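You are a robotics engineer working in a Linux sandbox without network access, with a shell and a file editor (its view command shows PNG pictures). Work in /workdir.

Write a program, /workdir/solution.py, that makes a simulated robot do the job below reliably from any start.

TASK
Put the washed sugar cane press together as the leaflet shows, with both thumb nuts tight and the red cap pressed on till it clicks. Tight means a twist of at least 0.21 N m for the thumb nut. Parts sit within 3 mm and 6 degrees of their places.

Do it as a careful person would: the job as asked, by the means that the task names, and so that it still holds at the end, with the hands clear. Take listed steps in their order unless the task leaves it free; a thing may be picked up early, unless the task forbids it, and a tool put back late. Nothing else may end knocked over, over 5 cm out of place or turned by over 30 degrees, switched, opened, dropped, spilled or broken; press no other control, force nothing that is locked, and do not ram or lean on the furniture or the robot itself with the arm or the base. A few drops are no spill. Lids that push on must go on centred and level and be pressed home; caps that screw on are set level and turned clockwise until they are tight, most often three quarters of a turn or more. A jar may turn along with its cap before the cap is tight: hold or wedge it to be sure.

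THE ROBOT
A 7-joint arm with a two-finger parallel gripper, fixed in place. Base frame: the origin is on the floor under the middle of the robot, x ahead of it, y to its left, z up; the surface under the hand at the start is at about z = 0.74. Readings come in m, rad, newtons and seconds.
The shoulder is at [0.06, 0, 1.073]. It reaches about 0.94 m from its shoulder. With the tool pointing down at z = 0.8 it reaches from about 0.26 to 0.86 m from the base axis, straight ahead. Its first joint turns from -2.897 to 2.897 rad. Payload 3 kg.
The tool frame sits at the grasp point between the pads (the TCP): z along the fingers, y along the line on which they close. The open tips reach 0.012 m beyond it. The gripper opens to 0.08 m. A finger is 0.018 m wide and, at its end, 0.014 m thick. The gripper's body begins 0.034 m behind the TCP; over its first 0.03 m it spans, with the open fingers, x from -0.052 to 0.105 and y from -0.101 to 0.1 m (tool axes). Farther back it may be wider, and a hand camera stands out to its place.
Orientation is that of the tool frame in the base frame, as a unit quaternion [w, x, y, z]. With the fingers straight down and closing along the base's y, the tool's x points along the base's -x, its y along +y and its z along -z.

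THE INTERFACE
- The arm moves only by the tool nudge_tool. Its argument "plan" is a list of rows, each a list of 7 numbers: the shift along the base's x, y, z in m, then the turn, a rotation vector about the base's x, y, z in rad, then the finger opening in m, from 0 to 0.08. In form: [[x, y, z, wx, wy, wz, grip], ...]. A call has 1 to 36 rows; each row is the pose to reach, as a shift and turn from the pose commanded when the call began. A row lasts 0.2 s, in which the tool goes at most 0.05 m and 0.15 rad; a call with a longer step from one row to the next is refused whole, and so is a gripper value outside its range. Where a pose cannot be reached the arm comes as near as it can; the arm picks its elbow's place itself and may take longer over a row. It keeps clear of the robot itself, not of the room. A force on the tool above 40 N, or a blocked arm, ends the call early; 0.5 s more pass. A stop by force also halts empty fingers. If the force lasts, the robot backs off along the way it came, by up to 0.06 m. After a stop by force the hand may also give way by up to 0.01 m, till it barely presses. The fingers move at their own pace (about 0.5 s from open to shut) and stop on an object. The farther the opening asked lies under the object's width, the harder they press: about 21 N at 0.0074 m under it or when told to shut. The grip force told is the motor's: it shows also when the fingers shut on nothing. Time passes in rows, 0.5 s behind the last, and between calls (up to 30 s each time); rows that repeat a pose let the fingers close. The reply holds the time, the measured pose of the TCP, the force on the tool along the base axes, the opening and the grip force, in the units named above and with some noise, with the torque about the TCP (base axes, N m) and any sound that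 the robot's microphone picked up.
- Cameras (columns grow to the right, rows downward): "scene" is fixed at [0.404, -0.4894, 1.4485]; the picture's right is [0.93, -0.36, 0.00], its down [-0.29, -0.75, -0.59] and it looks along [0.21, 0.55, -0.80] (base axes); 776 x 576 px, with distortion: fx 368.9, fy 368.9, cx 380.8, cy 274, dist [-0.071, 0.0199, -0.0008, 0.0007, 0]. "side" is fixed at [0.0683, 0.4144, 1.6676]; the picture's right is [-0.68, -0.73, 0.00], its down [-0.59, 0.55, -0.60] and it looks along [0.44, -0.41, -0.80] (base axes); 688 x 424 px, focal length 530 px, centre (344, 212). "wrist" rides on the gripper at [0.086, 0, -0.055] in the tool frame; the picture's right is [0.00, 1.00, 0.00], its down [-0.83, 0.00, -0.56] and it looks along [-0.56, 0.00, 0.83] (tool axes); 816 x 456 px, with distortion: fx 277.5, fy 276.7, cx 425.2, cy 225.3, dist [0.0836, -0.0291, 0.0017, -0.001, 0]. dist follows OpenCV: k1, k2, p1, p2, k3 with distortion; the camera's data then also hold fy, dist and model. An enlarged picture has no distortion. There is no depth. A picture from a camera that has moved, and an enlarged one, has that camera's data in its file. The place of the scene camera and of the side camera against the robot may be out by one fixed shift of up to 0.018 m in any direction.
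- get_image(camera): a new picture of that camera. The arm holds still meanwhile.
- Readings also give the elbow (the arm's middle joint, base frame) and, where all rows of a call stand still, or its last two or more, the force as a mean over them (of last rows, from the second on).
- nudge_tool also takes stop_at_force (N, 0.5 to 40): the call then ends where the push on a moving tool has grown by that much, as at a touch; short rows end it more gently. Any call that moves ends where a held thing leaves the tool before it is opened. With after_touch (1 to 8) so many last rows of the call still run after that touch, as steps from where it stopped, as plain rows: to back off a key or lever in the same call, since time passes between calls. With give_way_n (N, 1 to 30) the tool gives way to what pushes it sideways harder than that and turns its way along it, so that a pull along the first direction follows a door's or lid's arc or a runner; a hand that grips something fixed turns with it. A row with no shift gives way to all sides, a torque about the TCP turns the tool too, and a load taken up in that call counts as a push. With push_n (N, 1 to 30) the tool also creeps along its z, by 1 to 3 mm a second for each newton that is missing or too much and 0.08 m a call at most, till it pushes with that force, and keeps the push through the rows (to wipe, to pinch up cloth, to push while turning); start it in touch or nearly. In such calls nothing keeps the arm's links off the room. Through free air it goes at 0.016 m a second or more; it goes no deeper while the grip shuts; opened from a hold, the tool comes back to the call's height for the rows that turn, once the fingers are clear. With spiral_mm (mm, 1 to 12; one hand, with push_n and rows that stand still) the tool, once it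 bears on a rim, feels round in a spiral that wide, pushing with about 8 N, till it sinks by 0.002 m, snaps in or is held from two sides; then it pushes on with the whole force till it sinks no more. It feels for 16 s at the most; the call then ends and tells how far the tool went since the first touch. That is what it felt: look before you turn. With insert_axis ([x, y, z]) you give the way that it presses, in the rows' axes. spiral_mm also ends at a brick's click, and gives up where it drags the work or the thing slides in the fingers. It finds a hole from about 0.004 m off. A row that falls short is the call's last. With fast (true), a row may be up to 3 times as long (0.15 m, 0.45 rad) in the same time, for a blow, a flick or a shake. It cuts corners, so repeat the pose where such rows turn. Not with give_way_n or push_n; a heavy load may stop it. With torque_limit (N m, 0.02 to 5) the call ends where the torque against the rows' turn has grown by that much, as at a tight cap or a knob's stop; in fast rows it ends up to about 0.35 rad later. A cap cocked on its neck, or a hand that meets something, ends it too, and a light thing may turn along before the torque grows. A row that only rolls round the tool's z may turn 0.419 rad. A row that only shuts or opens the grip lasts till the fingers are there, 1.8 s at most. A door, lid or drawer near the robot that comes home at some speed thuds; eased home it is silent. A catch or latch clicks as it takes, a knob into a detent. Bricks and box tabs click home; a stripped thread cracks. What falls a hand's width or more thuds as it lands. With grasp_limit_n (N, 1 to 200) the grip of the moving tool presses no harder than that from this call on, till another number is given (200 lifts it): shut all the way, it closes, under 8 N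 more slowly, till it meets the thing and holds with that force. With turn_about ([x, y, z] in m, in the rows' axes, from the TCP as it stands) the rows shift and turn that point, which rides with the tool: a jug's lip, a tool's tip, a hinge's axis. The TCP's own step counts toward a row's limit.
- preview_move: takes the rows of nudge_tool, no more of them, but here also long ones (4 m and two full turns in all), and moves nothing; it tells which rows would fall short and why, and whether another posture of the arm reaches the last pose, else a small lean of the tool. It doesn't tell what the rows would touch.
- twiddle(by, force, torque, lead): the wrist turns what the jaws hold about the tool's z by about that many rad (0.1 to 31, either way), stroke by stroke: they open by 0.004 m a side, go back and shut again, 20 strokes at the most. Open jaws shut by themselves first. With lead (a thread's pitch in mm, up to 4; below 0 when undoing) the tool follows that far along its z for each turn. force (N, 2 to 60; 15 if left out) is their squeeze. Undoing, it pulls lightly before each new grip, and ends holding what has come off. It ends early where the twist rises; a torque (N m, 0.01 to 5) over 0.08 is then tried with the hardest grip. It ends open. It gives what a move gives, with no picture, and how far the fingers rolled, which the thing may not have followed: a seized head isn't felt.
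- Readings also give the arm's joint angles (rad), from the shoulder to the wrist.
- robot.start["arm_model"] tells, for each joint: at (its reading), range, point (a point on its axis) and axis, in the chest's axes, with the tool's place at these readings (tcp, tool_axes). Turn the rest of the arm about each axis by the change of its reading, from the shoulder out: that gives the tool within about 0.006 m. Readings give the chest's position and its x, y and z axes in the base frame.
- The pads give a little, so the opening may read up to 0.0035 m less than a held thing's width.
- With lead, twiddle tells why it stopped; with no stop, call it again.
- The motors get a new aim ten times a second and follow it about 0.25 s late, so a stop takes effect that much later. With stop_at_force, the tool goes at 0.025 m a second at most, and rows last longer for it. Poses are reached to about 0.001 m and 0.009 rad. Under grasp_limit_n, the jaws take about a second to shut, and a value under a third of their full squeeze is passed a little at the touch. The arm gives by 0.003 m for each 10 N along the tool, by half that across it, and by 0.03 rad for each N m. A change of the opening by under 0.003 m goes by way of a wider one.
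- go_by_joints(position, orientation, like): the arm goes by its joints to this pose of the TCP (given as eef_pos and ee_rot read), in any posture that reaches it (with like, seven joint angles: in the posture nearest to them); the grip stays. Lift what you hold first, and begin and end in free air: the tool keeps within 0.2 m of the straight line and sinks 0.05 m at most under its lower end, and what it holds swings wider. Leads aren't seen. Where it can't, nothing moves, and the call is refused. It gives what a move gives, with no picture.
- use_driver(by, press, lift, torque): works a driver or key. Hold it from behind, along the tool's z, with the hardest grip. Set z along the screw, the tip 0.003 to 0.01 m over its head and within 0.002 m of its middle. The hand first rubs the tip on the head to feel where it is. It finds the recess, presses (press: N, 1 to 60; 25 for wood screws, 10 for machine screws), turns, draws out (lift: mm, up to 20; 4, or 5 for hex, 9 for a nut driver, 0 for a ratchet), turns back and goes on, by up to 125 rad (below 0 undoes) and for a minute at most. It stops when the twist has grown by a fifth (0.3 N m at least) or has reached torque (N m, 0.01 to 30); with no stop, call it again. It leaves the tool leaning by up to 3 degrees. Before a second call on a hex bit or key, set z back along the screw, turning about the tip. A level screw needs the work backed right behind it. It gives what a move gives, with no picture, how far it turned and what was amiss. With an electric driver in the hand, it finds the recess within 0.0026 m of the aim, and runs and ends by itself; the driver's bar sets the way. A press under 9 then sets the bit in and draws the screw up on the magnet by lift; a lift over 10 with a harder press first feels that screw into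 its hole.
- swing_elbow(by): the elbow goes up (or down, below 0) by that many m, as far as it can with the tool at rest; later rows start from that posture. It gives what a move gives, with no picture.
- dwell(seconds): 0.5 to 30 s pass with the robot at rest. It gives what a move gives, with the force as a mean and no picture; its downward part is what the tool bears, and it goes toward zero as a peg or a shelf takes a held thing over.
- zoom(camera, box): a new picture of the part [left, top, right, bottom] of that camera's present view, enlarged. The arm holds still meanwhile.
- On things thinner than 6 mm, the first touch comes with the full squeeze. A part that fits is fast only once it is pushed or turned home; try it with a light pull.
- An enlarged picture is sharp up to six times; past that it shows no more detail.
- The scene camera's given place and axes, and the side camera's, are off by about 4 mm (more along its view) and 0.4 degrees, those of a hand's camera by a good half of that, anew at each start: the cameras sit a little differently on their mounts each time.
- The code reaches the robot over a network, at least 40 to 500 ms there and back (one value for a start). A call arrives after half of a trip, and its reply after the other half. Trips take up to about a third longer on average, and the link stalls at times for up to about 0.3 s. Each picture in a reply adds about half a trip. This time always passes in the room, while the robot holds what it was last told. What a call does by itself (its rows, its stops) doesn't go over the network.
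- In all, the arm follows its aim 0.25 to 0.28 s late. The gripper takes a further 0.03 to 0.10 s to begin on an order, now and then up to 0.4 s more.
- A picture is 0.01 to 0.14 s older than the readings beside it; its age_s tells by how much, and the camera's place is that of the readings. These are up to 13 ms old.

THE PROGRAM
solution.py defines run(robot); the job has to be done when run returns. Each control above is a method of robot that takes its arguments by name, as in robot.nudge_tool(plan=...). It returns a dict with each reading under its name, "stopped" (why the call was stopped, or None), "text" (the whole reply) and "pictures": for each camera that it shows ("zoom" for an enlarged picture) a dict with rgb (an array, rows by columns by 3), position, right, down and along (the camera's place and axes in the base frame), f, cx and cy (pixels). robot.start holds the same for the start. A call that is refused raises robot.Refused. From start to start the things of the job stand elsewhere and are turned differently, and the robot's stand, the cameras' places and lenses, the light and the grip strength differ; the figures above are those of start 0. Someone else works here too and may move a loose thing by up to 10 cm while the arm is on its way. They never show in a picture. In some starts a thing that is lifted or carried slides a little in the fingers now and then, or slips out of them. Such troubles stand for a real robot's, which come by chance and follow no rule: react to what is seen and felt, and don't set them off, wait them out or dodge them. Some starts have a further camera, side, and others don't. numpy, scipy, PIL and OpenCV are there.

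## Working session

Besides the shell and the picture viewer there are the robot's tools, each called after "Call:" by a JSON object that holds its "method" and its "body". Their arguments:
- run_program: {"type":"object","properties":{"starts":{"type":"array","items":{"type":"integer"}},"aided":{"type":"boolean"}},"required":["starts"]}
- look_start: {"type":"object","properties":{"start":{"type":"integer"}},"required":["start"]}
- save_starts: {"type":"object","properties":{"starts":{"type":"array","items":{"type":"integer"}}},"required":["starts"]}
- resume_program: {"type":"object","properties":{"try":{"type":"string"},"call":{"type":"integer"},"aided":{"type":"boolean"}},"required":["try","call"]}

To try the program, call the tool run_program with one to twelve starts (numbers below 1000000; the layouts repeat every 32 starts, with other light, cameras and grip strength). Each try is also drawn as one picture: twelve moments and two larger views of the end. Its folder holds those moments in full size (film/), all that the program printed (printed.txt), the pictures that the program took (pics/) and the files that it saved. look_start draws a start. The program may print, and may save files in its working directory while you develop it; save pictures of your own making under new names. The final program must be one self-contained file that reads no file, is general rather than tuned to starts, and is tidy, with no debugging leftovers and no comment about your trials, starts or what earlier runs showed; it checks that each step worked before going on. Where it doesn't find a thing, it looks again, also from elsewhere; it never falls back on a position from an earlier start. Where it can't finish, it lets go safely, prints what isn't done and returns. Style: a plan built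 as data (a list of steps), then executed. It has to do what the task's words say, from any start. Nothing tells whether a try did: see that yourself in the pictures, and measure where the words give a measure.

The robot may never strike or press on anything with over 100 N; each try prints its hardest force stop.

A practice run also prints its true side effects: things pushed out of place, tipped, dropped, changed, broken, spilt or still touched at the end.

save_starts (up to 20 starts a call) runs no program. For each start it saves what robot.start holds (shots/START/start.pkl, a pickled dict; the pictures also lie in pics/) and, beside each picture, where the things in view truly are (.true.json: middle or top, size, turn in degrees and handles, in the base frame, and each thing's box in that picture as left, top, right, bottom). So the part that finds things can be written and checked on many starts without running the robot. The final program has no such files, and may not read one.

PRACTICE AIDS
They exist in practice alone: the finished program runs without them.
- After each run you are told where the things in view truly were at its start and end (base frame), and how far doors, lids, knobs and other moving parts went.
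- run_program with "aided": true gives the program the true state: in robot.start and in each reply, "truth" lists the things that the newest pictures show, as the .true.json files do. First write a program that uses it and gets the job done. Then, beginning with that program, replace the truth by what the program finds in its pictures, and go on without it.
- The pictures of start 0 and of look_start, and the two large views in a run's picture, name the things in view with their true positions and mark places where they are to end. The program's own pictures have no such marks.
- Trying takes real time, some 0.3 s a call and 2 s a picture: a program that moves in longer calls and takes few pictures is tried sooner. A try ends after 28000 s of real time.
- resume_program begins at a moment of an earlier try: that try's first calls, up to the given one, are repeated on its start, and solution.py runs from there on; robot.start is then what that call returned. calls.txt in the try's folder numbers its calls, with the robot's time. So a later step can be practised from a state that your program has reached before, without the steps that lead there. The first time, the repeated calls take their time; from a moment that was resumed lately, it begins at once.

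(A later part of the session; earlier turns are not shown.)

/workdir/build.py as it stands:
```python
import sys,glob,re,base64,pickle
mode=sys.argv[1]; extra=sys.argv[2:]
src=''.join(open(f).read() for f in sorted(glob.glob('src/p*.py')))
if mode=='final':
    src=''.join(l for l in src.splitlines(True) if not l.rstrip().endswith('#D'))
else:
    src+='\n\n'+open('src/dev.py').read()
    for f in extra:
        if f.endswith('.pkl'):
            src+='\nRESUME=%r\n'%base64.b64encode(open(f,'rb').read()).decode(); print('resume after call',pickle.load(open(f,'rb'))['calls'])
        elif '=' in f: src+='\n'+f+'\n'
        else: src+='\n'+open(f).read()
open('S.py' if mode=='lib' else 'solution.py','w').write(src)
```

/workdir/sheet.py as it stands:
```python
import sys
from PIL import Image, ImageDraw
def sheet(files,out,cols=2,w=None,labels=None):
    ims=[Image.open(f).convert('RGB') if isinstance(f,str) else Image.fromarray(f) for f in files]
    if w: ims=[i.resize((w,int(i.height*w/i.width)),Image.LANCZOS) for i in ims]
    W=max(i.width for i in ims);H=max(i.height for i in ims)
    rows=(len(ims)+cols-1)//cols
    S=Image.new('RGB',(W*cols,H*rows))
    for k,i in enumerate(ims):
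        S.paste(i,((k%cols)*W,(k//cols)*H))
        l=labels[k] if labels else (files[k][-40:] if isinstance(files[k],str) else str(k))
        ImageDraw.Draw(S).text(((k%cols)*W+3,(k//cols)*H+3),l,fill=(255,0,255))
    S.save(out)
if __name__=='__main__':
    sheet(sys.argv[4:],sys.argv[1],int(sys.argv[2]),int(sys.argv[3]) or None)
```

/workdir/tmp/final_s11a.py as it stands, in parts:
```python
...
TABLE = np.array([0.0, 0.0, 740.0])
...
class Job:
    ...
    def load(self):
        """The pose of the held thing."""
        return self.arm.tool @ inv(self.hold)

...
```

View /workdir/tmp/a.png

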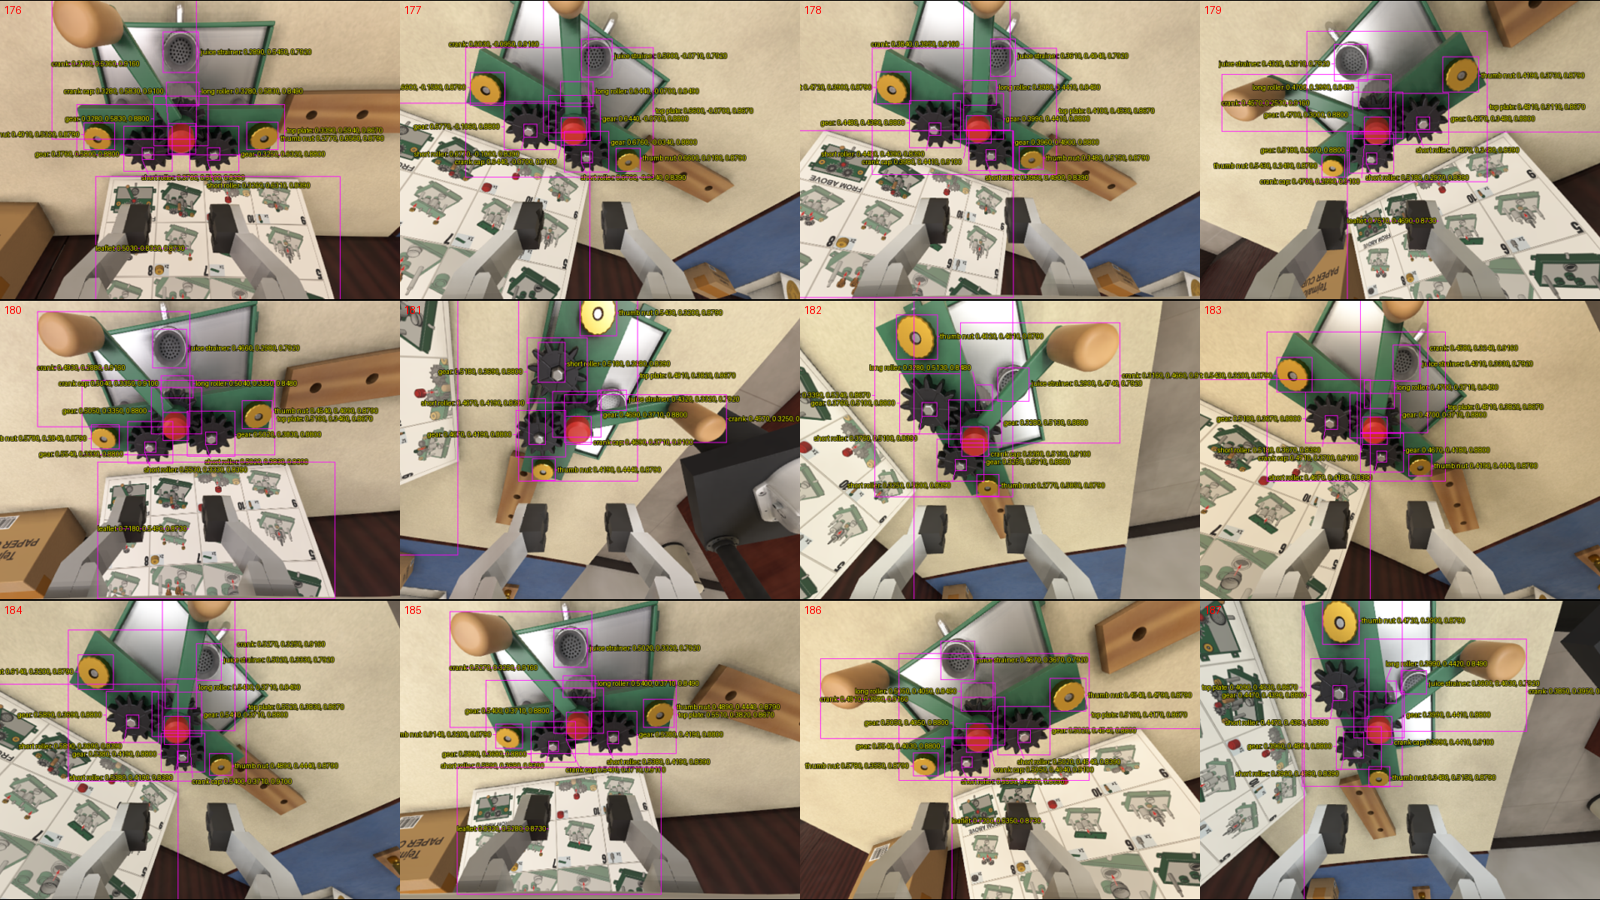

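Call:
{"method": "run_program", "body": {"starts": [188,189,190,191,192,193,194,195,196,197,198,199]}}

```text
start 188: the program ran to its end; ended at 1183 s after 370 calls; force stops 0; side effects: none; picture: runs/029_start188/film.png
truly, at the start (base frame, m): juice strainer middle [0.72, 0.268, 0.751], turned 136.0 degrees; bronze bushing middle [0.578, 0.447, 0.751], turned 122.0 degrees; bronze bushing middle [0.49, 0.144, 0.751], turned -99.0 degrees; bronze bushing middle [0.418, 0.195, 0.751], turned 5.0 degrees; short roller middle [0.183, 0.515, 0.793], turned -84.0 degrees; short roller middle [0.451, 0.545, 0.793], turned -52.0 degrees; long roller middle [0.315, 0.474, 0.802], turned -61.0 degrees; top plate middle [0.268, 0.35, 0.746], turned -60.0 degrees; gear middle [0.783, 0.188, 0.747], turned 132.0 degrees; gear middle [0.69, 0.059, 0.747], turned -1.0 degrees; gear middle [0.587, 0.269, 0.747], turned -106.0 degrees; crank middle [0.095, 0.468, 0.771], turned -79.0 degrees; thumb nut middle [0.641, -0.016, 0.746], turned 11.0 degrees; thumb nut middle [0.607, 0.347, 0.746], turned 146.0 degrees; crank cap middle [0.498, 0.22, 0.748], turned 42.0 degrees; roller holder middle [0.29, 0.615, 0.75], turned -45.0 degrees
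truly, at the end (base frame, m): juice strainer middle [0.432, 0.332, 0.792], turned 118.0 degrees; bronze bushing middle [0.469, 0.371, 0.793], turned 154.0 degrees; bronze bushing middle [0.518, 0.368, 0.793], turned -12.0 degrees; bronze bushing middle [0.467, 0.419, 0.793], turned -67.0 degrees; short roller middle [0.518, 0.368, 0.839], turned -123.0 degrees; short roller middle [0.467, 0.419, 0.839], turned -52.0 degrees; long roller middle [0.469, 0.37, 0.849], turned -105.0 degrees; top plate middle [0.481, 0.382, 0.867], turned -45.0 degrees; gear middle [0.468, 0.419, 0.88], turned -174.0 degrees; gear middle [0.518, 0.368, 0.88], turned 114.0 degrees; gear middle [0.47, 0.37, 0.88], turned 14.0 degrees; crank middle [0.457, 0.324, 0.916], turned -105.0 degrees; thumb nut middle [0.543, 0.32, 0.879], turned -17.0 degrees; thumb nut middle [0.418, 0.444, 0.879], turned -15.0 degrees; crank cap middle [0.47, 0.37, 0.91], turned 23.0 degrees; leaflet middle [0.708, 0.58, 0.873], turned -47.0 degrees
The press is put together.

start 189: the program ran to its end; ended at 1365 s after 431 calls; force stops 0; side effects: none; picture: runs/029_start189/film.png
truly, at the start (base frame, m): juice strainer middle [0.898, -0.068, 0.751], turned -143.0 degrees; bronze bushing middle [0.713, -0.117, 0.751], turned 114.0 degrees; bronze bushing middle [0.77, 0.117, 0.751], turned -133.0 degrees; bronze bushing middle [0.323, 0.215, 0.751], turned 0.0 degrees; short roller middle [0.52, 0.598, 0.793], turned -88.0 degrees; short roller middle [0.695, 0.352, 0.793], turned 4.0 degrees; long roller middle [0.564, 0.442, 0.802], turned 44.0 degrees; top plate middle [0.342, 0.301, 0.746], turned -45.0 degrees; gear middle [0.658, -0.032, 0.747], turned -99.0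 degrees; gear middle [0.907, 0.071, 0.747], turned -137.0 degrees; gear middle [0.526, 0.103, 0.747], turned -135.0 degrees; crank middle [0.203, 0.415, 0.771], turned 0.0 degrees; thumb nut middle [0.677, 0.056, 0.746], turned 117.0 degrees; thumb nut middle [0.733, 0.172, 0.746], turned -101.0 degrees; crank cap middle [0.644, 0.127, 0.748], turned -180.0 degrees
truly, at the end (base frame, m): juice strainer middle [0.538, 0.227, 0.792], turned -99.0 degrees; bronze bushing middle [0.623, 0.262, 0.793], turned -122.0 degrees; bronze bushing middle [0.576, 0.265, 0.793], turned -132.0 degrees; bronze bushing middle [0.573, 0.313, 0.793], turned 50.0 degrees; short roller middle [0.623, 0.262, 0.839], turned -69.0 degrees; short roller middle [0.573, 0.313, 0.839], turned 36.0 degrees; long roller middle [0.576, 0.265, 0.849], turned -45.0 degrees; top plate middle [0.587, 0.276, 0.867], turned -45.0 degrees; gear middle [0.573, 0.313, 0.88], turned -24.0 degrees; gear middle [0.623, 0.262, 0.88], turned 114.0 degrees; gear middle [0.576, 0.265, 0.88], turned 135.0 degrees; crank middle [0.563, 0.219, 0.916], turned -105.0 degrees; thumb nut middle [0.649, 0.214, 0.879], turned 59.0 degrees; thumb nut middle [0.525, 0.338, 0.879], turned 152.0 degrees; crank cap middle [0.576, 0.265, 0.91], turned 110.0 degrees; leaflet middle [0.818, 0.462, 0.873], turned -47.0 degrees
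bushing: the bushing slipped out of the fingers
The press is put together.

start 190: the program ran to its end; ended at 1217 s after 368 calls; force stops 0; side effects: none; picture: runs/029_start190/film.png
truly, at the start (base frame, m): juice strainer middle [0.607, 0.155, 0.751], turned -67.0 degrees; bronze bushing middle [0.507, 0.196, 0.751], turned 151.0 degrees; bronze bushing middle [0.563, 0.076, 0.751], turned 37.0 degrees; bronze bushing middle [0.599, 0.49, 0.751], turned 122.0 degrees; short roller middle [0.739, 0.344, 0.793], turned 51.0 degrees; short roller middle [0.34, 0.729, 0.793], turned -160.0 degrees; long roller middle [0.518, 0.581, 0.802], turned -75.0 degrees; top plate middle [0.371, 0.486, 0.746], turned -45.0 degrees; gear middle [0.776, 0.025, 0.747], turned -93.0 degrees; gear middle [0.901, 0.141, 0.747], turned -169.0 degrees; gear middle [0.727, -0.107, 0.747], turned -146.0 degrees; crank middle [0.285, 0.395, 0.771], turned 83.0 degrees; thumb nut middle [0.689, -0.018, 0.746], turned 117.0 degrees; thumb nut middle [0.675, 0.119, 0.746], turned 81.0 degrees; crank cap middle [0.87, -0.031, 0.748], turned -115.0 degrees; roller holder middle [0.431, 0.545, 0.75], turned -45.0 degrees
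truly, at the end (base frame, m): juice strainer middle [0.573, 0.262, 0.792], turned -76.0 degrees; bronze bushing middle [0.611, 0.3, 0.793], turned -171.0 degrees; bronze bushing middle [0.659, 0.297, 0.793], turned 129.0 degrees; bronze bushing middle [0.608, 0.349, 0.793], turned 73.0 degrees; short roller middle [0.608, 0.349, 0.839], turned 93.0 degrees; short roller middle [0.659, 0.297, 0.839], turned 175.0 degrees; long roller middle [0.611, 0.3, 0.849], turned -44.0 degrees; top plate middle [0.623, 0.311, 0.867], turned -45.0 degrees; gear middle [0.611, 0.3, 0.88], turned 16.0 degrees; gear middle [0.659, 0.297, 0.88], turned 174.0 degrees; gear middle [0.608, 0.349, 0.88], turned -84.0 degrees; crank middle [0.599, 0.253, 0.916], turned -104.0 degrees; thumb nut middle [0.684, 0.249, 0.879], turned 144.0 degrees; thumb nut middle [0.56, 0.374, 0.879], turned 38.0 degrees; crank cap middle [0.611, 0.3, 0.91], turned 4.0 degrees; leaflet middle [0.877, 0.445, 0.873], turned -38.0 degrees
The press is put together.

start 191: the program ran to its end; ended at 1076 s after 341 calls; force stops 0; side effects: none; picture: runs/029_start191/film.png
truly, at the start (base frame, m): juice strainer middle [0.769, 0.086, 0.751], turned 118.0 degrees; bronze bushing middle [0.509, 0.138, 0.751], turned 33.0 degrees; bronze bushing middle [0.481, 0.288, 0.751], turned 100.0 degrees; bronze bushing middle [0.567, 0.295, 0.751], turned 113.0 degrees; short roller middle [0.482, 0.622, 0.793], turned -76.0 degrees; short roller middle [0.284, 0.436, 0.793], turned -150.0 degrees; long roller middle [0.383, 0.742, 0.802], turned -37.0 degrees; top plate middle [0.226, 0.608, 0.746], turned -36.0 degrees; gear middle [0.697, 0.429, 0.747], turned -31.0 degrees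; gear middle [0.718, 0.223, 0.747], turned -138.0 degrees; gear middle [0.609, 0.492, 0.747], turned 139.0 degrees; crank middle [0.073, 0.578, 0.771], turned 67.0 degrees; thumb nut middle [0.547, 0.239, 0.746], turned -46.0 degrees; thumb nut middle [0.632, 0.092, 0.746], turned -74.0 degrees; crank cap middle [0.372, 0.396, 0.748], turned -164.0 degrees
truly, at the end (base frame, m): juice strainer middle [0.431, 0.404, 0.792], turned 108.0 degrees; bronze bushing middle [0.518, 0.439, 0.793], turned 110.0 degrees; bronze bushing middle [0.47, 0.442, 0.793], turned 123.0 degrees; bronze bushing middle [0.467, 0.489, 0.793], turned 111.0 degrees; short roller middle [0.467, 0.489, 0.839], turned -82.0 degrees; short roller middle [0.518, 0.439, 0.839], turned -159.0 degrees; long roller middle [0.47, 0.442, 0.849], turned 14.0 degrees; top plate middle [0.481, 0.452, 0.867], turned -45.0 degrees; gear middle [0.467, 0.489, 0.88], turned 36.0 degrees; gear middle [0.518, 0.439, 0.88], turned -36.0 degrees; gear middle [0.47, 0.442, 0.88], turned -105.0 degrees; crank middle [0.456, 0.395, 0.916], turned -107.0 degrees; thumb nut middle [0.419, 0.515, 0.879], turned -95.0 degrees; thumb nut middle [0.543, 0.39, 0.879], turned -18.0 degrees; crank cap middle [0.47, 0.441, 0.91], turned -142.0 degrees; leaflet middle [0.679, 0.676, 0.873], turned -44.0 degrees
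The press is put together.

start 192: the program ran to its end; ended at 1126 s after 359 calls; force stops 0; side effects: none; picture: runs/029_start192/film.png
truly, at the start (base frame, m): juice strainer middle [0.532, -0.346, 0.751], turned -131.0 degrees; bronze bushing middle [0.7, 0.006, 0.751], turned -61.0 degrees; bronze bushing middle [0.558, -0.432, 0.751], turned -84.0 degrees; bronze bushing middle [0.39, -0.034, 0.751], turned 98.0 degrees; short roller middle [0.385, 0.284, 0.793], turned -67.0 degrees; short roller middle [0.832, 0.341, 0.762], turned 70.0 degrees; long roller middle [0.731, 0.094, 0.802], turned -6.0 degrees; top plate middle [0.546, 0.226, 0.746], turned -85.0 degrees; gear middle [0.446, -0.219, 0.747], turned -126.0 degrees; gear middle [0.715, -0.128, 0.747], turned -83.0 degrees; gear middle [0.561, -0.206, 0.747], turned 155.0 degrees; crank middle [0.475, 0.212, 0.771], turned -87.0 degrees; thumb nut middle [0.395, 0.103, 0.746], turned 48.0 degrees; thumb nut middle [0.49, -0.075, 0.746], turned -147.0 degrees; crank cap middle [0.437, -0.351, 0.748], turned 73.0 degrees
truly, at the end (base frame, m): juice strainer middle [0.541, -0.02, 0.792], turned -131.0 degrees; bronze bushing middle [0.594, -0.02, 0.793], turned -49.0 degrees; bronze bushing middle [0.626, -0.057, 0.793], turned 31.0 degrees; bronze bushing middle [0.627, 0.016, 0.793], turned 125.0 degrees; short roller middle [0.627, 0.016, 0.839], turned -97.0 degrees; short roller middle [0.627, -0.057, 0.839], turned 37.0 degrees; long roller middle [0.594, -0.02, 0.849], turned 29.0 degrees; top plate middle [0.61, -0.02, 0.867], turned -90.0 degrees; gear middle [0.627, -0.057, 0.88], turned -21.0 degrees; gear middle [0.594, -0.02, 0.88], turned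 150.0 degrees; gear middle [0.627, 0.016, 0.88], turned 141.0 degrees; crank middle [0.553, -0.044, 0.916], turned -150.0 degrees; thumb nut middle [0.61, 0.068, 0.879], turned 1.0 degrees; thumb nut middle [0.61, -0.108, 0.879], turned 170.0 degrees; crank cap middle [0.594, -0.02, 0.91], turned 103.0 degrees; leaflet middle [0.889, -0.099, 0.873], turned -85.0 degrees
The press is put together.

start 193: the program ran to its end; ended at 1126 s after 354 calls; force stops 0; side effects: none; picture: runs/029_start193/film.png
truly, at the start (base frame, m): juice strainer middle [0.666, -0.039, 0.751], turned -176.0 degrees; bronze bushing middle [0.803, 0.311, 0.751], turned 78.0 degrees; bronze bushing middle [0.503, 0.209, 0.751], turned -119.0 degrees; bronze bushing middle [0.356, 0.316, 0.751], turned 30.0 degrees; short roller middle [0.051, 0.625, 0.793], turned 124.0 degrees; short roller middle [0.293, 0.293, 0.793], turned 138.0 degrees; long roller middle [0.477, 0.556, 0.802], turned -146.0 degrees; top plate middle [0.104, 0.461, 0.746], turned 138.0 degrees; gear middle [0.559, 0.433, 0.747], turned 111.0 degrees; gear middle [0.654, 0.238, 0.747], turned 178.0 degrees; gear middle [0.569, 0.135, 0.747], turned 29.0 degrees; crank middle [0.225, 0.53, 0.771], turned 122.0 degrees; thumb nut middle [0.717, 0.097, 0.746], turned -60.0 degrees; thumb nut middle [0.424, 0.14, 0.746], turned -5.0 degrees; crank cap middle [0.479, 0.094, 0.748], turned -33.0 degrees
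truly, at the end (base frame, m): juice strainer middle [0.431, 0.332, 0.792], turned -174.0 degrees; bronze bushing middle [0.518, 0.368, 0.793], turned -65.0 degrees; bronze bushing middle [0.467, 0.419, 0.793], turned -102.0 degrees; bronze bushing middle [0.47, 0.371, 0.793], turned 88.0 degrees; short roller middle [0.518, 0.368, 0.839], turned 56.0 degrees; short roller middle [0.468, 0.419, 0.839], turned 128.0 degrees; long roller middle [0.47, 0.371, 0.849], turned -106.0 degrees; top plate middle [0.481, 0.382, 0.867], turned -45.0 degrees; gear middle [0.47, 0.371, 0.88], turned -166.0 degrees; gear middle [0.468, 0.419, 0.88], turned -175.0 degrees; gear middle [0.518, 0.367, 0.88], turned -66.0 degrees; crank middle [0.456, 0.324, 0.916], turned -106.0 degrees; thumb nut middle [0.543, 0.32, 0.879], turned -16.0 degrees; thumb nut middle [0.419, 0.444, 0.879], turned -79.0 degrees; crank cap middle [0.47, 0.37, 0.91], turned -63.0 degrees; leaflet middle [0.694, 0.57, 0.873], turned -43.0 degrees
The press is put together.

start 194: the program ran to its end; ended at 2055 s after 635 calls; force stops 1, the hardest at 40 N; side effects: none; picture: runs/029_start194/film.png
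truly, at the start (base frame, m): juice strainer middle [0.596, 0.09, 0.751], turned -123.0 degrees; bronze bushing middle [0.304, -0.045, 0.751], turned 116.0 degrees; bronze bushing middle [0.638, -0.012, 0.751], turned 152.0 degrees; bronze bushing middle [0.59, 0.157, 0.751], turned 83.0 degrees; short roller middle [0.661, 0.501, 0.793], turned -50.0 degrees; short roller middle [0.638, 0.375, 0.793], turned -103.0 degrees; long roller middle [0.371, 0.499, 0.802], turned -84.0 degrees; top plate middle [0.443, 0.469, 0.746], turned -90.0 degrees; gear middle [0.58, -0.116, 0.747], turned 143.0 degrees; gear middle [0.454, -0.17, 0.747], turned -30.0 degrees; gear middle [0.355, 0.121, 0.747], turned 40.0 degrees; crank middle [0.336, 0.33, 0.771], turned 170.0 degrees; thumb nut middle [0.524, 0.083, 0.746], turned -36.0 degrees; thumb nut middle [0.429, 0.03, 0.746], turned -122.0 degrees; crank cap middle [0.73, -0.116, 0.748], turned 53.0 degrees
truly, at the end (base frame, m): juice strainer middle [0.44, 0.229, 0.792], turned 117.0 degrees; bronze bushing middle [0.304, -0.045, 0.751], turned 116.0 degrees; bronze bushing middle [0.526, 0.266, 0.793], turned 106.0 degrees; bronze bushing middle [0.494, 0.23, 0.793], turned -47.0 degrees; short roller middle [0.661, 0.501, 0.793], turned -50.0 degrees; short roller middle [0.638, 0.375, 0.793], turned -103.0 degrees; long roller middle [0.371, 0.499, 0.802], turned -84.0 degrees; top plate middle [0.443, 0.469, 0.746], turned -90.0 degrees; gear middle [0.58, -0.116, 0.747], turned 143.0 degrees; gear middle [0.454, -0.17, 0.747], turned -30.0 degrees; gear middle [0.355, 0.121, 0.747], turned 40.0 degrees; crank middle [0.336, 0.33, 0.771], turned 170.0 degrees; thumb nut middle [0.524, 0.083, 0.746], turned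 -36.0 degrees; thumb nut middle [0.429, 0.03, 0.746], turned -122.0 degrees; crank cap middle [0.73, -0.116, 0.748], turned 53.0 degrees; leaflet middle [0.793, 0.141, 0.873], turned -86.0 degrees
bushing: the bushing slipped out of the fingers
bushing: the fingers did not close on the bushing
bushing: no bushing was found
bushing: the bushing is not where it was seen
bushing: no bushing was found
bushing: no bushing was found
bushing: no bushing was found
bushing: no bushing was found
bushing: no bushing was found
bushing: no bushing was found
bushing: no bushing was found
bushing: no bushing was found
bushing: no bushing was found
bushing: no bushing was found
Giving up: the bushing could not be fitted. Not done: bushing, short roller, short roller, long roller, plate, nut, nut, gear, gear, gear, crank, cap.

start 195: the program ran to its end; ended at 1100 s after 359 calls; force stops 1, the hardest at 40 N; side effects: none; picture: runs/029_start195/film.png
truly, at the start (base frame, m): juice strainer middle [0.726, 0.096, 0.751], turned -155.0 degrees; bronze bushing middle [0.677, -0.013, 0.751], turned -166.0 degrees; bronze bushing middle [0.784, 0.335, 0.751], turned 22.0 degrees; bronze bushing middle [0.701, 0.314, 0.751], turned 44.0 degrees; short roller middle [0.381, 0.302, 0.793], turned -103.0 degrees; short roller middle [0.482, 0.688, 0.793], turned -166.0 degrees; long roller middle [0.232, 0.391, 0.802], turned -164.0 degrees; top plate middle [0.316, 0.502, 0.746], turned -42.0 degrees; gear middle [0.82, 0.202, 0.747], turned -105.0 degrees; gear middle [0.647, 0.16, 0.747], turned 34.0 degrees; gear middle [0.516, 0.525, 0.747], turned -170.0 degrees; crank middle [0.242, 0.472, 0.771], turned -45.0 degrees; thumb nut middle [0.549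, 0.116, 0.746], turned 48.0 degrees; thumb nut middle [0.447, 0.243, 0.746], turned 93.0 degrees; crank cap middle [0.618, 0.066, 0.748], turned -107.0 degrees
truly, at the end (base frame, m): juice strainer middle [0.502, 0.333, 0.792], turned -165.0 degrees; bronze bushing middle [0.538, 0.419, 0.793], turned 150.0 degrees; bronze bushing middle [0.589, 0.368, 0.793], turned 120.0 degrees; bronze bushing middle [0.54, 0.371, 0.793], turned -8.0 degrees; short roller middle [0.538, 0.419, 0.839], turned -82.0 degrees; short roller middle [0.588, 0.368, 0.839], turned 176.0 degrees; long roller middle [0.54, 0.371, 0.849], turned -105.0 degrees; top plate middle [0.551, 0.382, 0.867], turned -45.0 degrees; gear middle [0.589, 0.368, 0.88], turned -7.0 degrees; gear middle [0.541, 0.371, 0.88], turned 15.0 degrees; gear middle [0.538, 0.419, 0.88], turned 36.0 degrees; crank middle [0.529, 0.324, 0.916], turned -105.0 degrees; thumb nut middle [0.614, 0.32, 0.879], turned 111.0 degrees; thumb nut middle [0.489, 0.444, 0.879], turned -143.0 degrees; crank cap middle [0.541, 0.37, 0.91], turned -78.0 degrees; leaflet middle [0.787, 0.557, 0.873], turned -42.0 degrees
The press is put together.

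start 196: the program ran to its end; ended at 1809 s after 578 calls; force stops 0; side effects: none; picture: runs/029_start196/film.png
truly, at the start (base frame, m): juice strainer middle [0.585, 0.14, 0.751], turned 20.0 degrees; bronze bushing middle [0.779, 0.194, 0.751], turned 24.0 degrees; bronze bushing middle [0.686, 0.162, 0.751], turned -83.0 degrees; bronze bushing middle [0.665, 0.36, 0.751], turned 14.0 degrees; short roller middle [0.273, 0.289, 0.793], turned -20.0 degrees; short roller middle [0.598, 0.46, 0.793], turned 171.0 degrees; long roller middle [0.36, 0.267, 0.802], turned 29.0 degrees; top plate middle [0.326, 0.423, 0.746], turned -53.0 degrees; gear middle [0.604, -0.031, 0.747], turned 104.0 degrees; gear middle [0.727, -0.11, 0.747], turned -154.0 degrees; gear middle [0.776, 0.083, 0.747], turned 93.0 degrees; crank middle [0.18, 0.413, 0.771], turned -3.0 degrees; thumb nut middle [0.495, 0.157, 0.746], turned -159.0 degrees; thumb nut middle [0.42, 0.22, 0.746], turned -68.0 degrees; crank cap middle [0.903, 0.092, 0.748], turned 51.0 degrees
truly, at the end (base frame, m): juice strainer middle [0.502, 0.261, 0.792], turned -56.0 degrees; bronze bushing middle [0.589, 0.297, 0.793], turned 41.0 degrees; bronze bushing middle [0.537, 0.348, 0.793], turned -88.0 degrees; bronze bushing middle [0.54, 0.3, 0.793], turned 0.0 degrees; short roller middle [0.589, 0.297, 0.839], turned -86.0 degrees; short roller middle [0.538, 0.348, 0.839], turned 165.0 degrees; long roller middle [0.54, 0.3, 0.849], turned -100.0 degrees; top plate middle [0.551, 0.311, 0.867], turned -45.0 degrees; gear middle [0.538, 0.348, 0.88], turned 171.0 degrees; gear middle [0.589, 0.297, 0.88], turned -140.0 degrees; gear middle [0.54, 0.3, 0.88],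 turned -154.0 degrees; crank middle [0.53, 0.253, 0.916], turned -101.0 degrees; thumb nut middle [0.614, 0.249, 0.879], turned 147.0 degrees; thumb nut middle [0.489, 0.374, 0.879], turned -75.0 degrees; crank cap middle [0.54, 0.3, 0.91], turned 54.0 degrees; leaflet middle [0.802, 0.474, 0.873], turned -45.0 degrees
short roller: the short roller slipped out of the fingers
long roller: the long roller slipped out of the fingers
long roller: no long roller was found
nut: the nut slipped out of the fingers
gear: the gear did not go in
The press is put together.

start 197: the program ran to its end; ended at 1336 s after 414 calls; force stops 0; side effects: none; picture: runs/029_start197/film.png
truly, at the start (base frame, m): juice strainer middle [0.487, -0.146, 0.751], turned 137.0 degrees; bronze bushing middle [0.615, -0.382, 0.751], turned 167.0 degrees; bronze bushing middle [0.558, -0.47, 0.751], turned 68.0 degrees; bronze bushing middle [0.485, -0.374, 0.751], turned 93.0 degrees; short roller middle [0.466, 0.209, 0.793], turned -39.0 degrees; short roller middle [0.555, 0.348, 0.793], turned -126.0 degrees; long roller middle [0.495, -0.012, 0.802], turned 47.0 degrees; top plate middle [0.654, 0.196, 0.746], turned -91.0 degrees; gear middle [0.83, -0.165, 0.747], turned 53.0 degrees; gear middle [0.817, -0.424, 0.747], turned 165.0 degrees; gear middle [0.646, -0.238, 0.747], turned 42.0 degrees; crank middle [0.557, 0.202, 0.771], turned -77.0 degrees; thumb nut middle [0.586, -0.131, 0.746], turned 164.0 degrees; thumb nut middle [0.771, -0.499, 0.746], turned 39.0 degrees; crank cap middle [0.565, -0.371, 0.748], turned -71.0 degrees
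truly, at the end (base frame, m): juice strainer middle [0.64, -0.071, 0.792], turned 98.0 degrees; bronze bushing middle [0.694, -0.071, 0.793], turned -165.0 degrees; bronze bushing middle [0.726, -0.106, 0.793], turned 179.0 degrees; bronze bushing middle [0.726, -0.035, 0.793], turned 162.0 degrees; short roller middle [0.726, -0.034, 0.839], turned -39.0 degrees; short roller middle [0.726, -0.106, 0.839], turned -169.0 degrees; long roller middle [0.694, -0.071, 0.849], turned 91.0 degrees; top plate middle [0.71, -0.071, 0.867], turned -90.0 degrees; gear middle [0.694, -0.071, 0.88], turned -90.0 degrees; gear middle [0.726, -0.106, 0.88], turned 69.0 degrees; gear middle [0.727, -0.034, 0.88], turned 21.0 degrees; crank middle [0.653, -0.096, 0.916], turned -149.0 degrees; thumb nut middle [0.71, 0.018, 0.879], turned 135.0 degrees; thumb nut middle [0.71, -0.158, 0.879], turned 30.0 degrees; crank cap middle [0.694, -0.071, 0.91], turned -50.0 degrees; leaflet middle [1.002, -0.011, 0.873], turned -89.0 degrees
bushing: the fingers did not close on the bushing
nut: the nut slipped out of the fingers
The press is put together.

start 198: the program ran to its end; ended at 1353 s after 355 calls; force stops 0; side effects: none; picture: runs/029_start198/film.png
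truly, at the start (base frame, m): juice strainer middle [0.526, -0.1, 0.751], turned -82.0 degrees; bronze bushing middle [0.626, -0.043, 0.751], turned -174.0 degrees; bronze bushing middle [0.623, -0.142, 0.751], turned -99.0 degrees; bronze bushing middle [0.718, -0.234, 0.751], turned -66.0 degrees; short roller middle [0.48, 0.076, 0.793], turned 65.0 degrees; short roller middle [0.728, 0.311, 0.793], turned -133.0 degrees; long roller middle [0.724, 0.527, 0.802], turned 27.0 degrees; top plate middle [0.515, 0.453, 0.746], turned -117.0 degrees; gear middle [0.516, -0.307, 0.747], turned 103.0 degrees; gear middle [0.823, -0.255, 0.747], turned 174.0 degrees; gear middle [0.695, -0.097, 0.747], turned -158.0 degrees; crank middle [0.398, 0.337, 0.771], turned 96.0 degrees; thumb nut middle [0.421, 0.229, 0.746], turned -38.0 degrees; thumb nut middle [0.454, -0.011, 0.746], turned -110.0 degrees; crank cap middle [0.542, -0.186, 0.748], turned 133.0 degrees
truly, at the end (base frame, m): juice strainer middle [0.539, 0.13, 0.792], turned -122.0 degrees; bronze bushing middle [0.594, 0.13, 0.793], turned 151.0 degrees; bronze bushing middle [0.627, 0.166, 0.793], turned -57.0 degrees; bronze bushing middle [0.627, 0.094, 0.793], turned 15.0 degrees; short roller middle [0.627, 0.166, 0.839], turned 108.0 degrees; short roller middle [0.627, 0.094, 0.839], turned -144.0 degrees; long roller middle [0.594, 0.13, 0.849], turned 31.0 degrees; top plate middle [0.611, 0.13, 0.867], turned -90.0 degrees; gear middle [0.627, 0.166, 0.88], turned 171.0 degrees; gear middle [0.627, 0.094, 0.88], turned -142.0 degrees; gear middle [0.595, 0.13, 0.88], turned 151.0 degrees; crank middle [0.553, 0.105, 0.916], turned -149.0 degrees; thumb nut middle [0.61, 0.042, 0.879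], turned -48.0 degrees; thumb nut middle [0.61, 0.218, 0.879], turned -180.0 degrees; crank cap middle [0.595, 0.13, 0.91], turned -147.0 degrees; leaflet middle [0.899, 0.235, 0.873], turned -91.0 degrees
The press is put together.

start 199: the program ran to its end; ended at 1152 s after 357 calls; force stops 0; side effects: none; picture: runs/029_start199/film.png
truly, at the start (base frame, m): juice strainer middle [0.681, 0.191, 0.751], turned -177.0 degrees; bronze bushing middle [0.458, 0.5, 0.751], turned -42.0 degrees; bronze bushing middle [0.646, 0.453, 0.751], turned 176.0 degrees; bronze bushing middle [0.444, 0.402, 0.751], turned 7.0 degrees; short roller middle [0.262, 0.781, 0.793], turned 48.0 degrees; short roller middle [0.314, 0.726, 0.793], turned 82.0 degrees; long roller middle [0.345, 0.644, 0.802], turned -18.0 degrees; top plate middle [0.097, 0.676, 0.746], turned 134.0 degrees; gear middle [0.562, 0.117, 0.747], turned -143.0 degrees; gear middle [0.536, 0.235, 0.747], turned -108.0 degrees; gear middle [0.39, 0.17, 0.747], turned -64.0 degrees; crank middle [-0.009, 0.626, 0.771], turned -144.0 degrees; thumb nut middle [0.343, 0.27, 0.746], turned 80.0 degrees; thumb nut middle [0.202, 0.438, 0.746], turned 90.0 degrees; crank cap middle [0.245, 0.402, 0.748], turned -112.0 degrees
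truly, at the end (base frame, m): juice strainer middle [0.289, 0.473, 0.792], turned 174.0 degrees; bronze bushing middle [0.328, 0.512, 0.793], turned -143.0 degrees; bronze bushing middle [0.376, 0.51, 0.793], turned -111.0 degrees; bronze bushing middle [0.326, 0.56, 0.793], turned -1.0 degrees; short roller middle [0.376, 0.51, 0.839], turned 18.0 degrees; short roller middle [0.326, 0.56, 0.839], turned 112.0 degrees; long roller middle [0.328, 0.512, 0.849], turned -111.0 degrees; top plate middle [0.339, 0.523, 0.867], turned -45.0 degrees; gear middle [0.376, 0.51, 0.88], turned -49.0 degrees; gear middle [0.328, 0.512, 0.88], turned -57.0 degrees; gear middle [0.326, 0.56, 0.88], turned -10.0 degrees; crank middle [0.312, 0.466, 0.917], turned -109.0 degrees; thumb nut middle [0.401, 0.461, 0.879], turned -156.0 degrees; thumb nut middle [0.277, 0.586, 0.879], turned -157.0 degrees; crank cap middle [0.329, 0.512, 0.91], turned -163.0 degrees; leaflet middle [0.53, 0.74, 0.873], turned -42.0 degrees
The press is put together.
```

```bash
cd /workdir; ls runs/029_start194/pics | wc -l; ls runs/029_start194/pics | head -60 | tr '\n' ' '; echo; for r in runs/*_start{2,66,98,130,162}; do [ -f $r/log.txt ] && echo $r $(grep -m1 found $r/log.txt | grep -o "bushing [-0-9,]*" | tr '\n' ' '); done; cat src/p2_vision.py | sed -n 1,110p
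```

```text
522
000_scene.json 000_scene.png 000_side.json 000_side.png 000_wrist.json 000_wrist.png 002_zoom.json 002_zoom.png 005_zoom.json 005_zoom.png 008_zoom.json 008_zoom.png 010_zoom.json 010_zoom.png 013_zoom.json 013_zoom.png 015_zoom.json 015_zoom.png 019_wrist.json 019_wrist.png 022_wrist.json 022_wrist.png 024_wrist.json 024_wrist.png 028_wrist.json 028_wrist.png 032_wrist.json 032_wrist.png 035_wrist.json 035_wrist.png 037_wrist.json 037_wrist.png 040_wrist.json 040_wrist.png 043_zoom.json 043_zoom.png 052_zoom.json 052_zoom.png 059_zoom.json 059_zoom.png 062_zoom.json 062_zoom.png 070_zoom.json 070_zoom.png 078_zoom.json 078_zoom.png 080_zoom.json 080_zoom.png 090_zoom.json 090_zoom.png 092_zoom.json 092_zoom.png 094_zoom.json 094_zoom.png 097_wrist.json 097_wrist.png 099_wrist.json 099_wrist.png 101_wrist.json 101_wrist.png 
runs/009_start2
runs/010_start2
runs/015_start2 bushing 590,157 bushing 638,-12 bushing 305,-45
runs/018_start66 bushing 589,156 bushing 304,-45 bushing 637,-13
runs/022_start98 bushing 588,157 bushing 303,-46 bushing 637,-12
runs/023_start130 bushing 589,158 bushing 304,-44 bushing 637,-11
runs/027_start162 bushing 303,-46 bushing 588,156 bushing 636,-13


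# ---------------------------------------------------------------- pictures and fitting

def look_up(image, pixels):
    grid = np.atleast_2d(pixels[..., 0]).astype(np.float32), np.atleast_2d(pixels[..., 1]).astype(np.float32)
    return cv2.remap(image, *grid, cv2.INTER_LINEAR).reshape(pixels.shape[:-1] + image.shape[2:])


class View:
    """A picture and the camera that took it. fix mends the camera's reported pose."""

    def __init__(self, picture, fix=np.eye(4), opening=None):
        self.rgb = np.asarray(picture["rgb"])
        axes = np.column_stack([picture["right"], picture["down"], picture["along"]])
        self.reported = pose(1000 * np.array(picture["position"]) - TABLE,
                             Rotation.from_matrix(axes).as_matrix())
        self.pose = self.reported @ fix
        self.focal = np.array([picture["f"], picture.get("fy", picture["f"])], float)
        self.centre = np.array([picture["cx"], picture["cy"]]) - 0.5
        self.lens = np.array(picture.get("dist", np.zeros(5)), float)
        self.size = np.array(self.rgb.shape[1::-1])
        self.grains = {}
        self.clear = np.ones(self.rgb.shape[:2], np.float32)
        for solid in fingers(opening) if opening is not None else ():
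            corners = self.project(carry(self.reported @ inv(MOUNT), surface(solid)))
            cv2.fillConvexPoly(self.clear, cv2.convexHull(corners.astype(np.int32)), 0)

    @property
    def eye(self):
        return self.pose[:3, 3]

    def project(self, points):
        seen = (points - self.eye) @ self.pose[:3, :3]
        flat = seen[..., :2] / np.maximum(seen[..., 2:], 1e-3)
        if self.lens.any():
            k1, k2, p1, p2, k3 = self.lens
            x, y = flat[..., 0], flat[..., 1]
            r2 = np.minimum(x * x + y * y, 3.2)
            gain = 1 + r2 * (k1 + r2 * (k2 + r2 * k3))
            flat = np.stack([x * gain + 2 * p1 * x * y + p2 * (r2 + 2 * x * x),
                             y * gain + p1 * (r2 + 2 * y * y) + 2 * p2 * x * y], axis=-1)
        return np.clip(self.centre + self.focal * flat, -9999, 9999)

    def shows(self, points):
        return look_up(self.clear, self.project(points)) > 0.99

    def scale(self, point):
        """Pixels to the mm at a point."""
        return self.focal[0] / max((point - self.eye) @ self.pose[:3, 2], 20)

    def across(self, place, edges):
        """Where edge points of a thing at that place (or places) show, and the normals there."""
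        pixels = self.project(carry(place, edges[:, :3]))
        along = unit(self.project(carry(place, edges[:, :3] + 0.1 * edges[:, 3:])) - pixels)
        return pixels, along[..., ::-1] * (1, -1)

    def slopes(self, blur):
        image = cv2.GaussianBlur(22 * np.sqrt(self.rgb.astype(np.float32) + 10), (0, 0), blur)
        return cv2.Sobel(image, -1, 1, 0) / 8, cv2.Sobel(image, -1, 0, 1) / 8

    @cached_property
    def sharp_slopes(self):
        return self.slopes(0.9)

    def grain(self, blur):
        """The direction of the edges, as the cosine and sine of its double, fading where they are faint."""
        if blur not in self.grains:
            gx, gy = self.slopes(blur)
            xx, xy, yy = ((a * b).sum(axis=2) for a, b in ((gx, gx), (gx, gy), (gy, gy)))
            self.grains[blur] = np.dstack([xx - yy, 2 * xy]) / (xx + yy + 25 / blur ** 1.4)[..., None]
        return self.grains[blur]

    def agreement(self, places, middle, edges, step):
        """How many of a thing's edge points the picture bears out, at each of places round a middle one."""
        nx, ny = self.across(middle, edges)[1].T
        grain = self.grain(1.5 ** round(np.log(max(1, 0.45 * step * self.scale(middle[:3, 3]))) / np.log(1.5)))
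        found = look_up(grain, self.project(carry(places, edges[:, :3])))
        return found[..., 0] @ (nx * nx - ny * ny) + found[..., 1] @ (2 * nx * ny)

    def nearest_edges(self, pixels, normals, reach):
        """How far along its normal each point has an edge of the picture, and if it has one."""
        offsets = np.arange(-np.ceil(2 * reach) - 1, np.ceil(2 * reach) + 2) / 2
        grid = (pixels[:, None] + offsets[:, None] * normals[:, None]).astype(np.float32)
        gx, gy = (cv2.remap(slope, grid, None, cv2.INTER_CUBIC) for slope in self.sharp_slopes)
        nx, ny = normals[:, 0, None, None], normals[:, 1, None, None]
        steep, askew = norm(gx * nx + gy * ny, axis=2), norm(gx * ny - gy * nx, axis=2)
        mid = steep[:, 1:-1]
        peak = (mid >= steep[:, :-2]) & (mid > steep[:, 2:]) & (mid > 2.2) & (mid > 1.5 * askew[:, 1:-1])
        worth = peak * np.minimum(mid, 25) ** 0.5 * np.exp(-(offsets[1:-1] / reach) ** 2)
        best, rows = worth.argmax(axis=1), np.arange(len(pixels))
        before, at, after = (steep[rows, best + k] for k in range(3))
        fine = np.clip(0.25 * (before - after) / np.minimum(before - 2 * at + after, -1e-6), -0.5, 0.5)
        return offsets[best + 1] + fine, worth.max(axis=1) > 0


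def sighted(shape, place, view, screens=()):
    """The edges of a thing that a view shows. screens are (pose, solids) that may hide them."""
    edges = shape.outline((inv(place) @ view.pose)[:3, 3])
    points = carry(place, edges[:, :3])
    clear = view.shows(points)
    for frame, solids in screens:
        back = inv(frame)
        clear &= ~hidden(carry(back, points), (back @ view.pose)[:3, 3], solids, 0.2)
    return edges[clear]


def rank(shape, places, views, step, screens=(), most=1000):
    """How well the views' edges agree with a thing at each of places that lie step apart."""
    marks = np.zeros(len(places))
```

View /workdir/runs/029_start194/film.png

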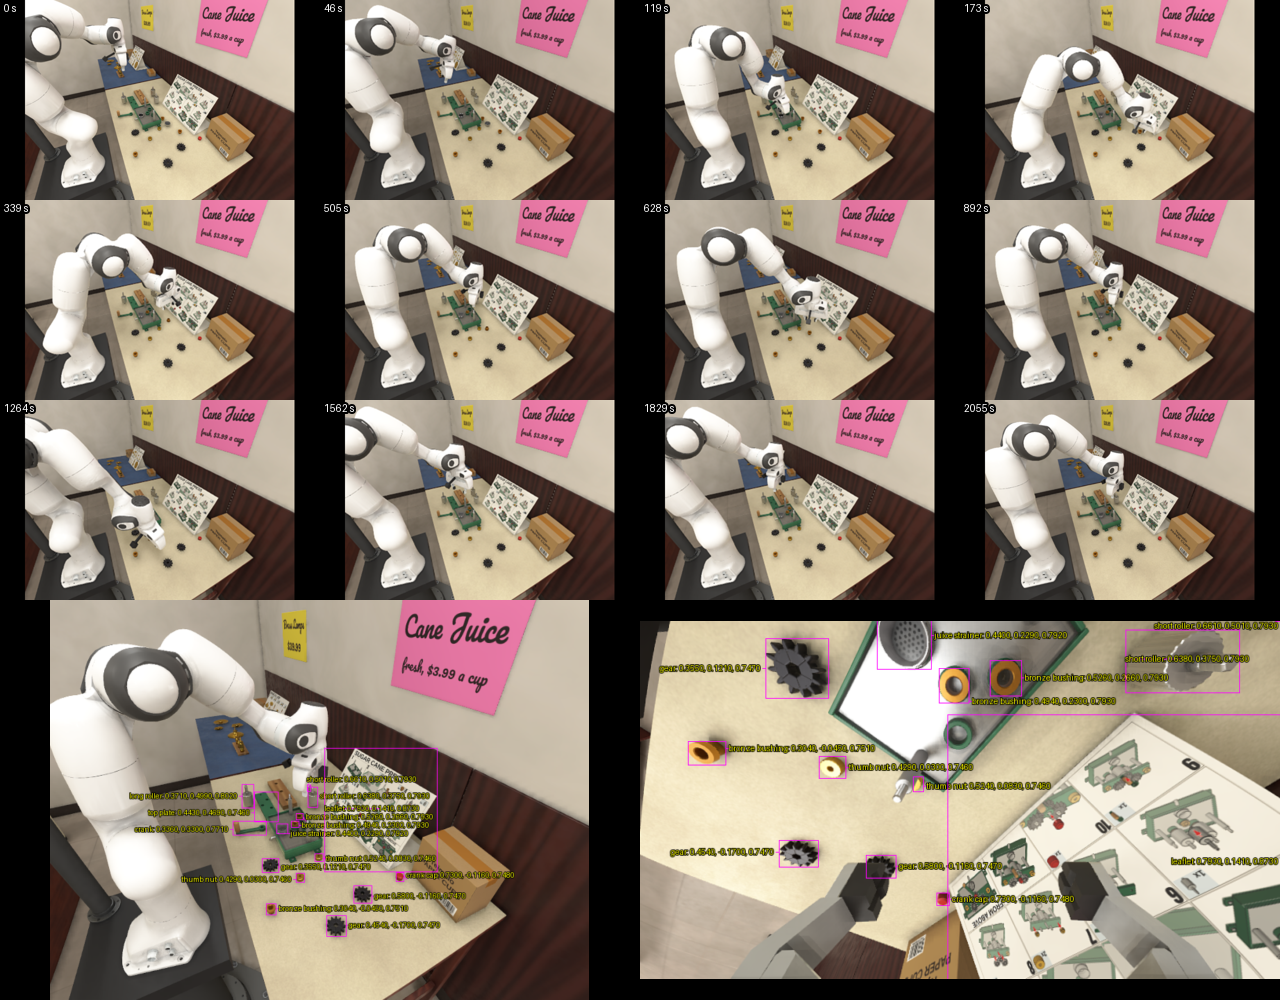

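```bash
cd /workdir && export OMP_NUM_THREADS=1 OPENBLAS_NUM_THREADS=1 && cat runs/029_start194/pics/043_zoom.json; echo; cat > rp.py <<'E'
# pictures of a final-build run, as Views
import sys,glob,json,time,pickle
import S
from S import *
from PIL import Image
def pics(run):
    out={}
    for f in sorted(glob.glob(f'runs/{run}/pics/*.json')):
        n,cam=f.split('/')[-1][:-5].split('_')
        if int(n): out[int(n)]=(cam,f)
    return out
def pic(f):
    d=json.load(open(f)); d['rgb']=np.array(Image.open(f[:-4]+'png').convert('RGB')); return d
def target(f,z=12):
    d=json.load(open(f)); w,h=Image.open(f[:-4]+'png').size
    e=1000*np.array(d['position'])-TABLE; r=np.array(d['along'])+np.array(d['right'])*(w/2-d['cx'])/d['f']+np.array(d['down'])*(h/2-d['cy'])/d['f']
    p=e+r*(z-e[2])/r[2]; return p,w/d['f']*norm(p-e)
if __name__=='__main__':
    o=[]
    for n,(cam,f) in pics(sys.argv[1]).items():
        if n>int(sys.argv[2]): break
        if cam=='zoom': p,w=target(f); o.append('%d(%d,%d w%d)'%(n,p[0],p[1],w))
        else: o.append('W%d'%n)
    print(' '.join(o))
E
python3 build.py lib; cp tmp/final_s11a.py solution.py; python3 rp.py 029_start194 430
```

```text
{"position": [0.6543, 0.0261, 0.9403], "right": [-0.7628, -0.6466, 0.0028], "down": [-0.5327, 0.6309, 0.5641], "along": [-0.3666, 0.4288, -0.8257], "f": 1274.6, "cx": 408.5, "cy": 440.0, "age_s": 0.105}
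2(483,232 w335) 5(479,237 w358) 8(479,240 w360) 10(479,242 w344) 13(476,241 w359) 15(476,238 w360) W19 W22 W24 W28 W32 W35 W37 W40 43(597,92 w132) 52(535,247 w251) 59(475,236 w161) 62(587,158 w108) 70(581,303 w230) 78(522,253 w133) 80(640,-10 w107) 90(487,228 w651) 92(494,219 w735) 94(497,223 w600) W97 W99 W101 W103 W106 W108 W110 W112 115(429,27 w146) 117(427,28 w147) 119(427,31 w149) 122(524,80 w146) 124(522,81 w151) 126(522,83 w148) 129(623,129 w154) 131(625,127 w154) 133(623,125 w154) 147(479,215 w675) 150(488,231 w636) 153(486,233 w692) W157 W159 W161 W164 W168 W170 W172 W174 177(332,-74 w144) 179(352,-39 w147) 181(312,-35 w156) 183(572,55 w154) 185(573,58 w154) 187(570,60 w153) 190(560,183 w383) 192(560,187 w382) 194(556,188 w383) 203(552,6 w128) 211(549,7 w158) 213(550,8 w158) 215(548,9 w157) 224(570,10 w148) 231(558,8 w154) 233(561,11 w154) 235(557,12 w153) 244(566,375 w234) 250(540,302 w135) 253(486,227 w645) 256(495,218 w735) 258(497,224 w602) W260 W262 W264 W267 W269 W271 W273 W275 278(524,81 w147) 280(522,82 w149) 282(522,84 w148) 284(429,27 w148) 286(426,28 w147) 288(427,30 w146) 291(322,-31 w136) 293(351,-54 w145) 295(326,-72 w141) 298(479,217 w668) 300(488,231 w639) 302(486,232 w691) W304 W306 W309 W311 W313 W315 W317 W319 322(560,182 w383) 324(561,187 w383) 326(556,188 w383) 330(487,226 w645) 333(494,219 w740) 335(497,224 w602) W339 W341 W343 W346 W349 W351 W353 W355 358(321,-32 w134) 360(352,-54 w146) 362(325,-72 w140) 364(557,189 w383) 366(561,186 w383) 368(560,182 w383) 372(478,217 w669) 374(488,230 w641) 376(486,232 w690) W379 W381 W383 W385 W388 W390 W392 W394 397(330,-73 w143) 399(349,-39 w145) 401(311,-35 w156) 404(560,183 w384) 406(560,187 w382) 408(556,188 w383) 412(487,227 w645) 415(495,218 w737) 417(497,224 w598) W420 W422 W424 W427 W430
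```

```bash
cd /workdir && P=runs/029_start194/pics; python3 sheet.py tmp/a.png 4 400 $P/177_zoom.png $P/179_zoom.png $P/181_zoom.png $P/157_wrist.png $P/291_zoom.png $P/293_zoom.png $P/295_zoom.png $P/260_wrist.png $P/115_zoom.png $P/129_zoom.png $P/183_zoom.png $P/203_zoom.png; for n in 177 179 181; do cat $P/${n}_zoom.json; echo; done
```

```text
{"position": [0.3207, -0.0094, 0.9268], "right": [0.4857, 0.8741, 0.0024], "down": [0.6368, -0.3557, 0.6842], "along": [0.5988, -0.3308, -0.7293], "f": 1056.4, "cx": 756.7, "cy": 829.9, "age_s": 0.107}
{"position": [0.3075, -0.0693, 0.9264], "right": [0.041, 0.9992, 0.0013], "down": [0.7285, -0.0308, 0.6843], "along": [0.6838, -0.027, -0.7291], "f": 1008.5, "cx": 207.6, "cy": 791.5, "age_s": 0.117}
{"position": [0.306, -0.1247, 0.9273], "right": [-0.4181, 0.9084, 0.0042], "down": [0.6652, 0.303, 0.6825], "along": [0.6187, 0.2881, -0.731], "f": 1022.9, "cx": -94.6, "cy": 802.5, "age_s": 0.104}
```

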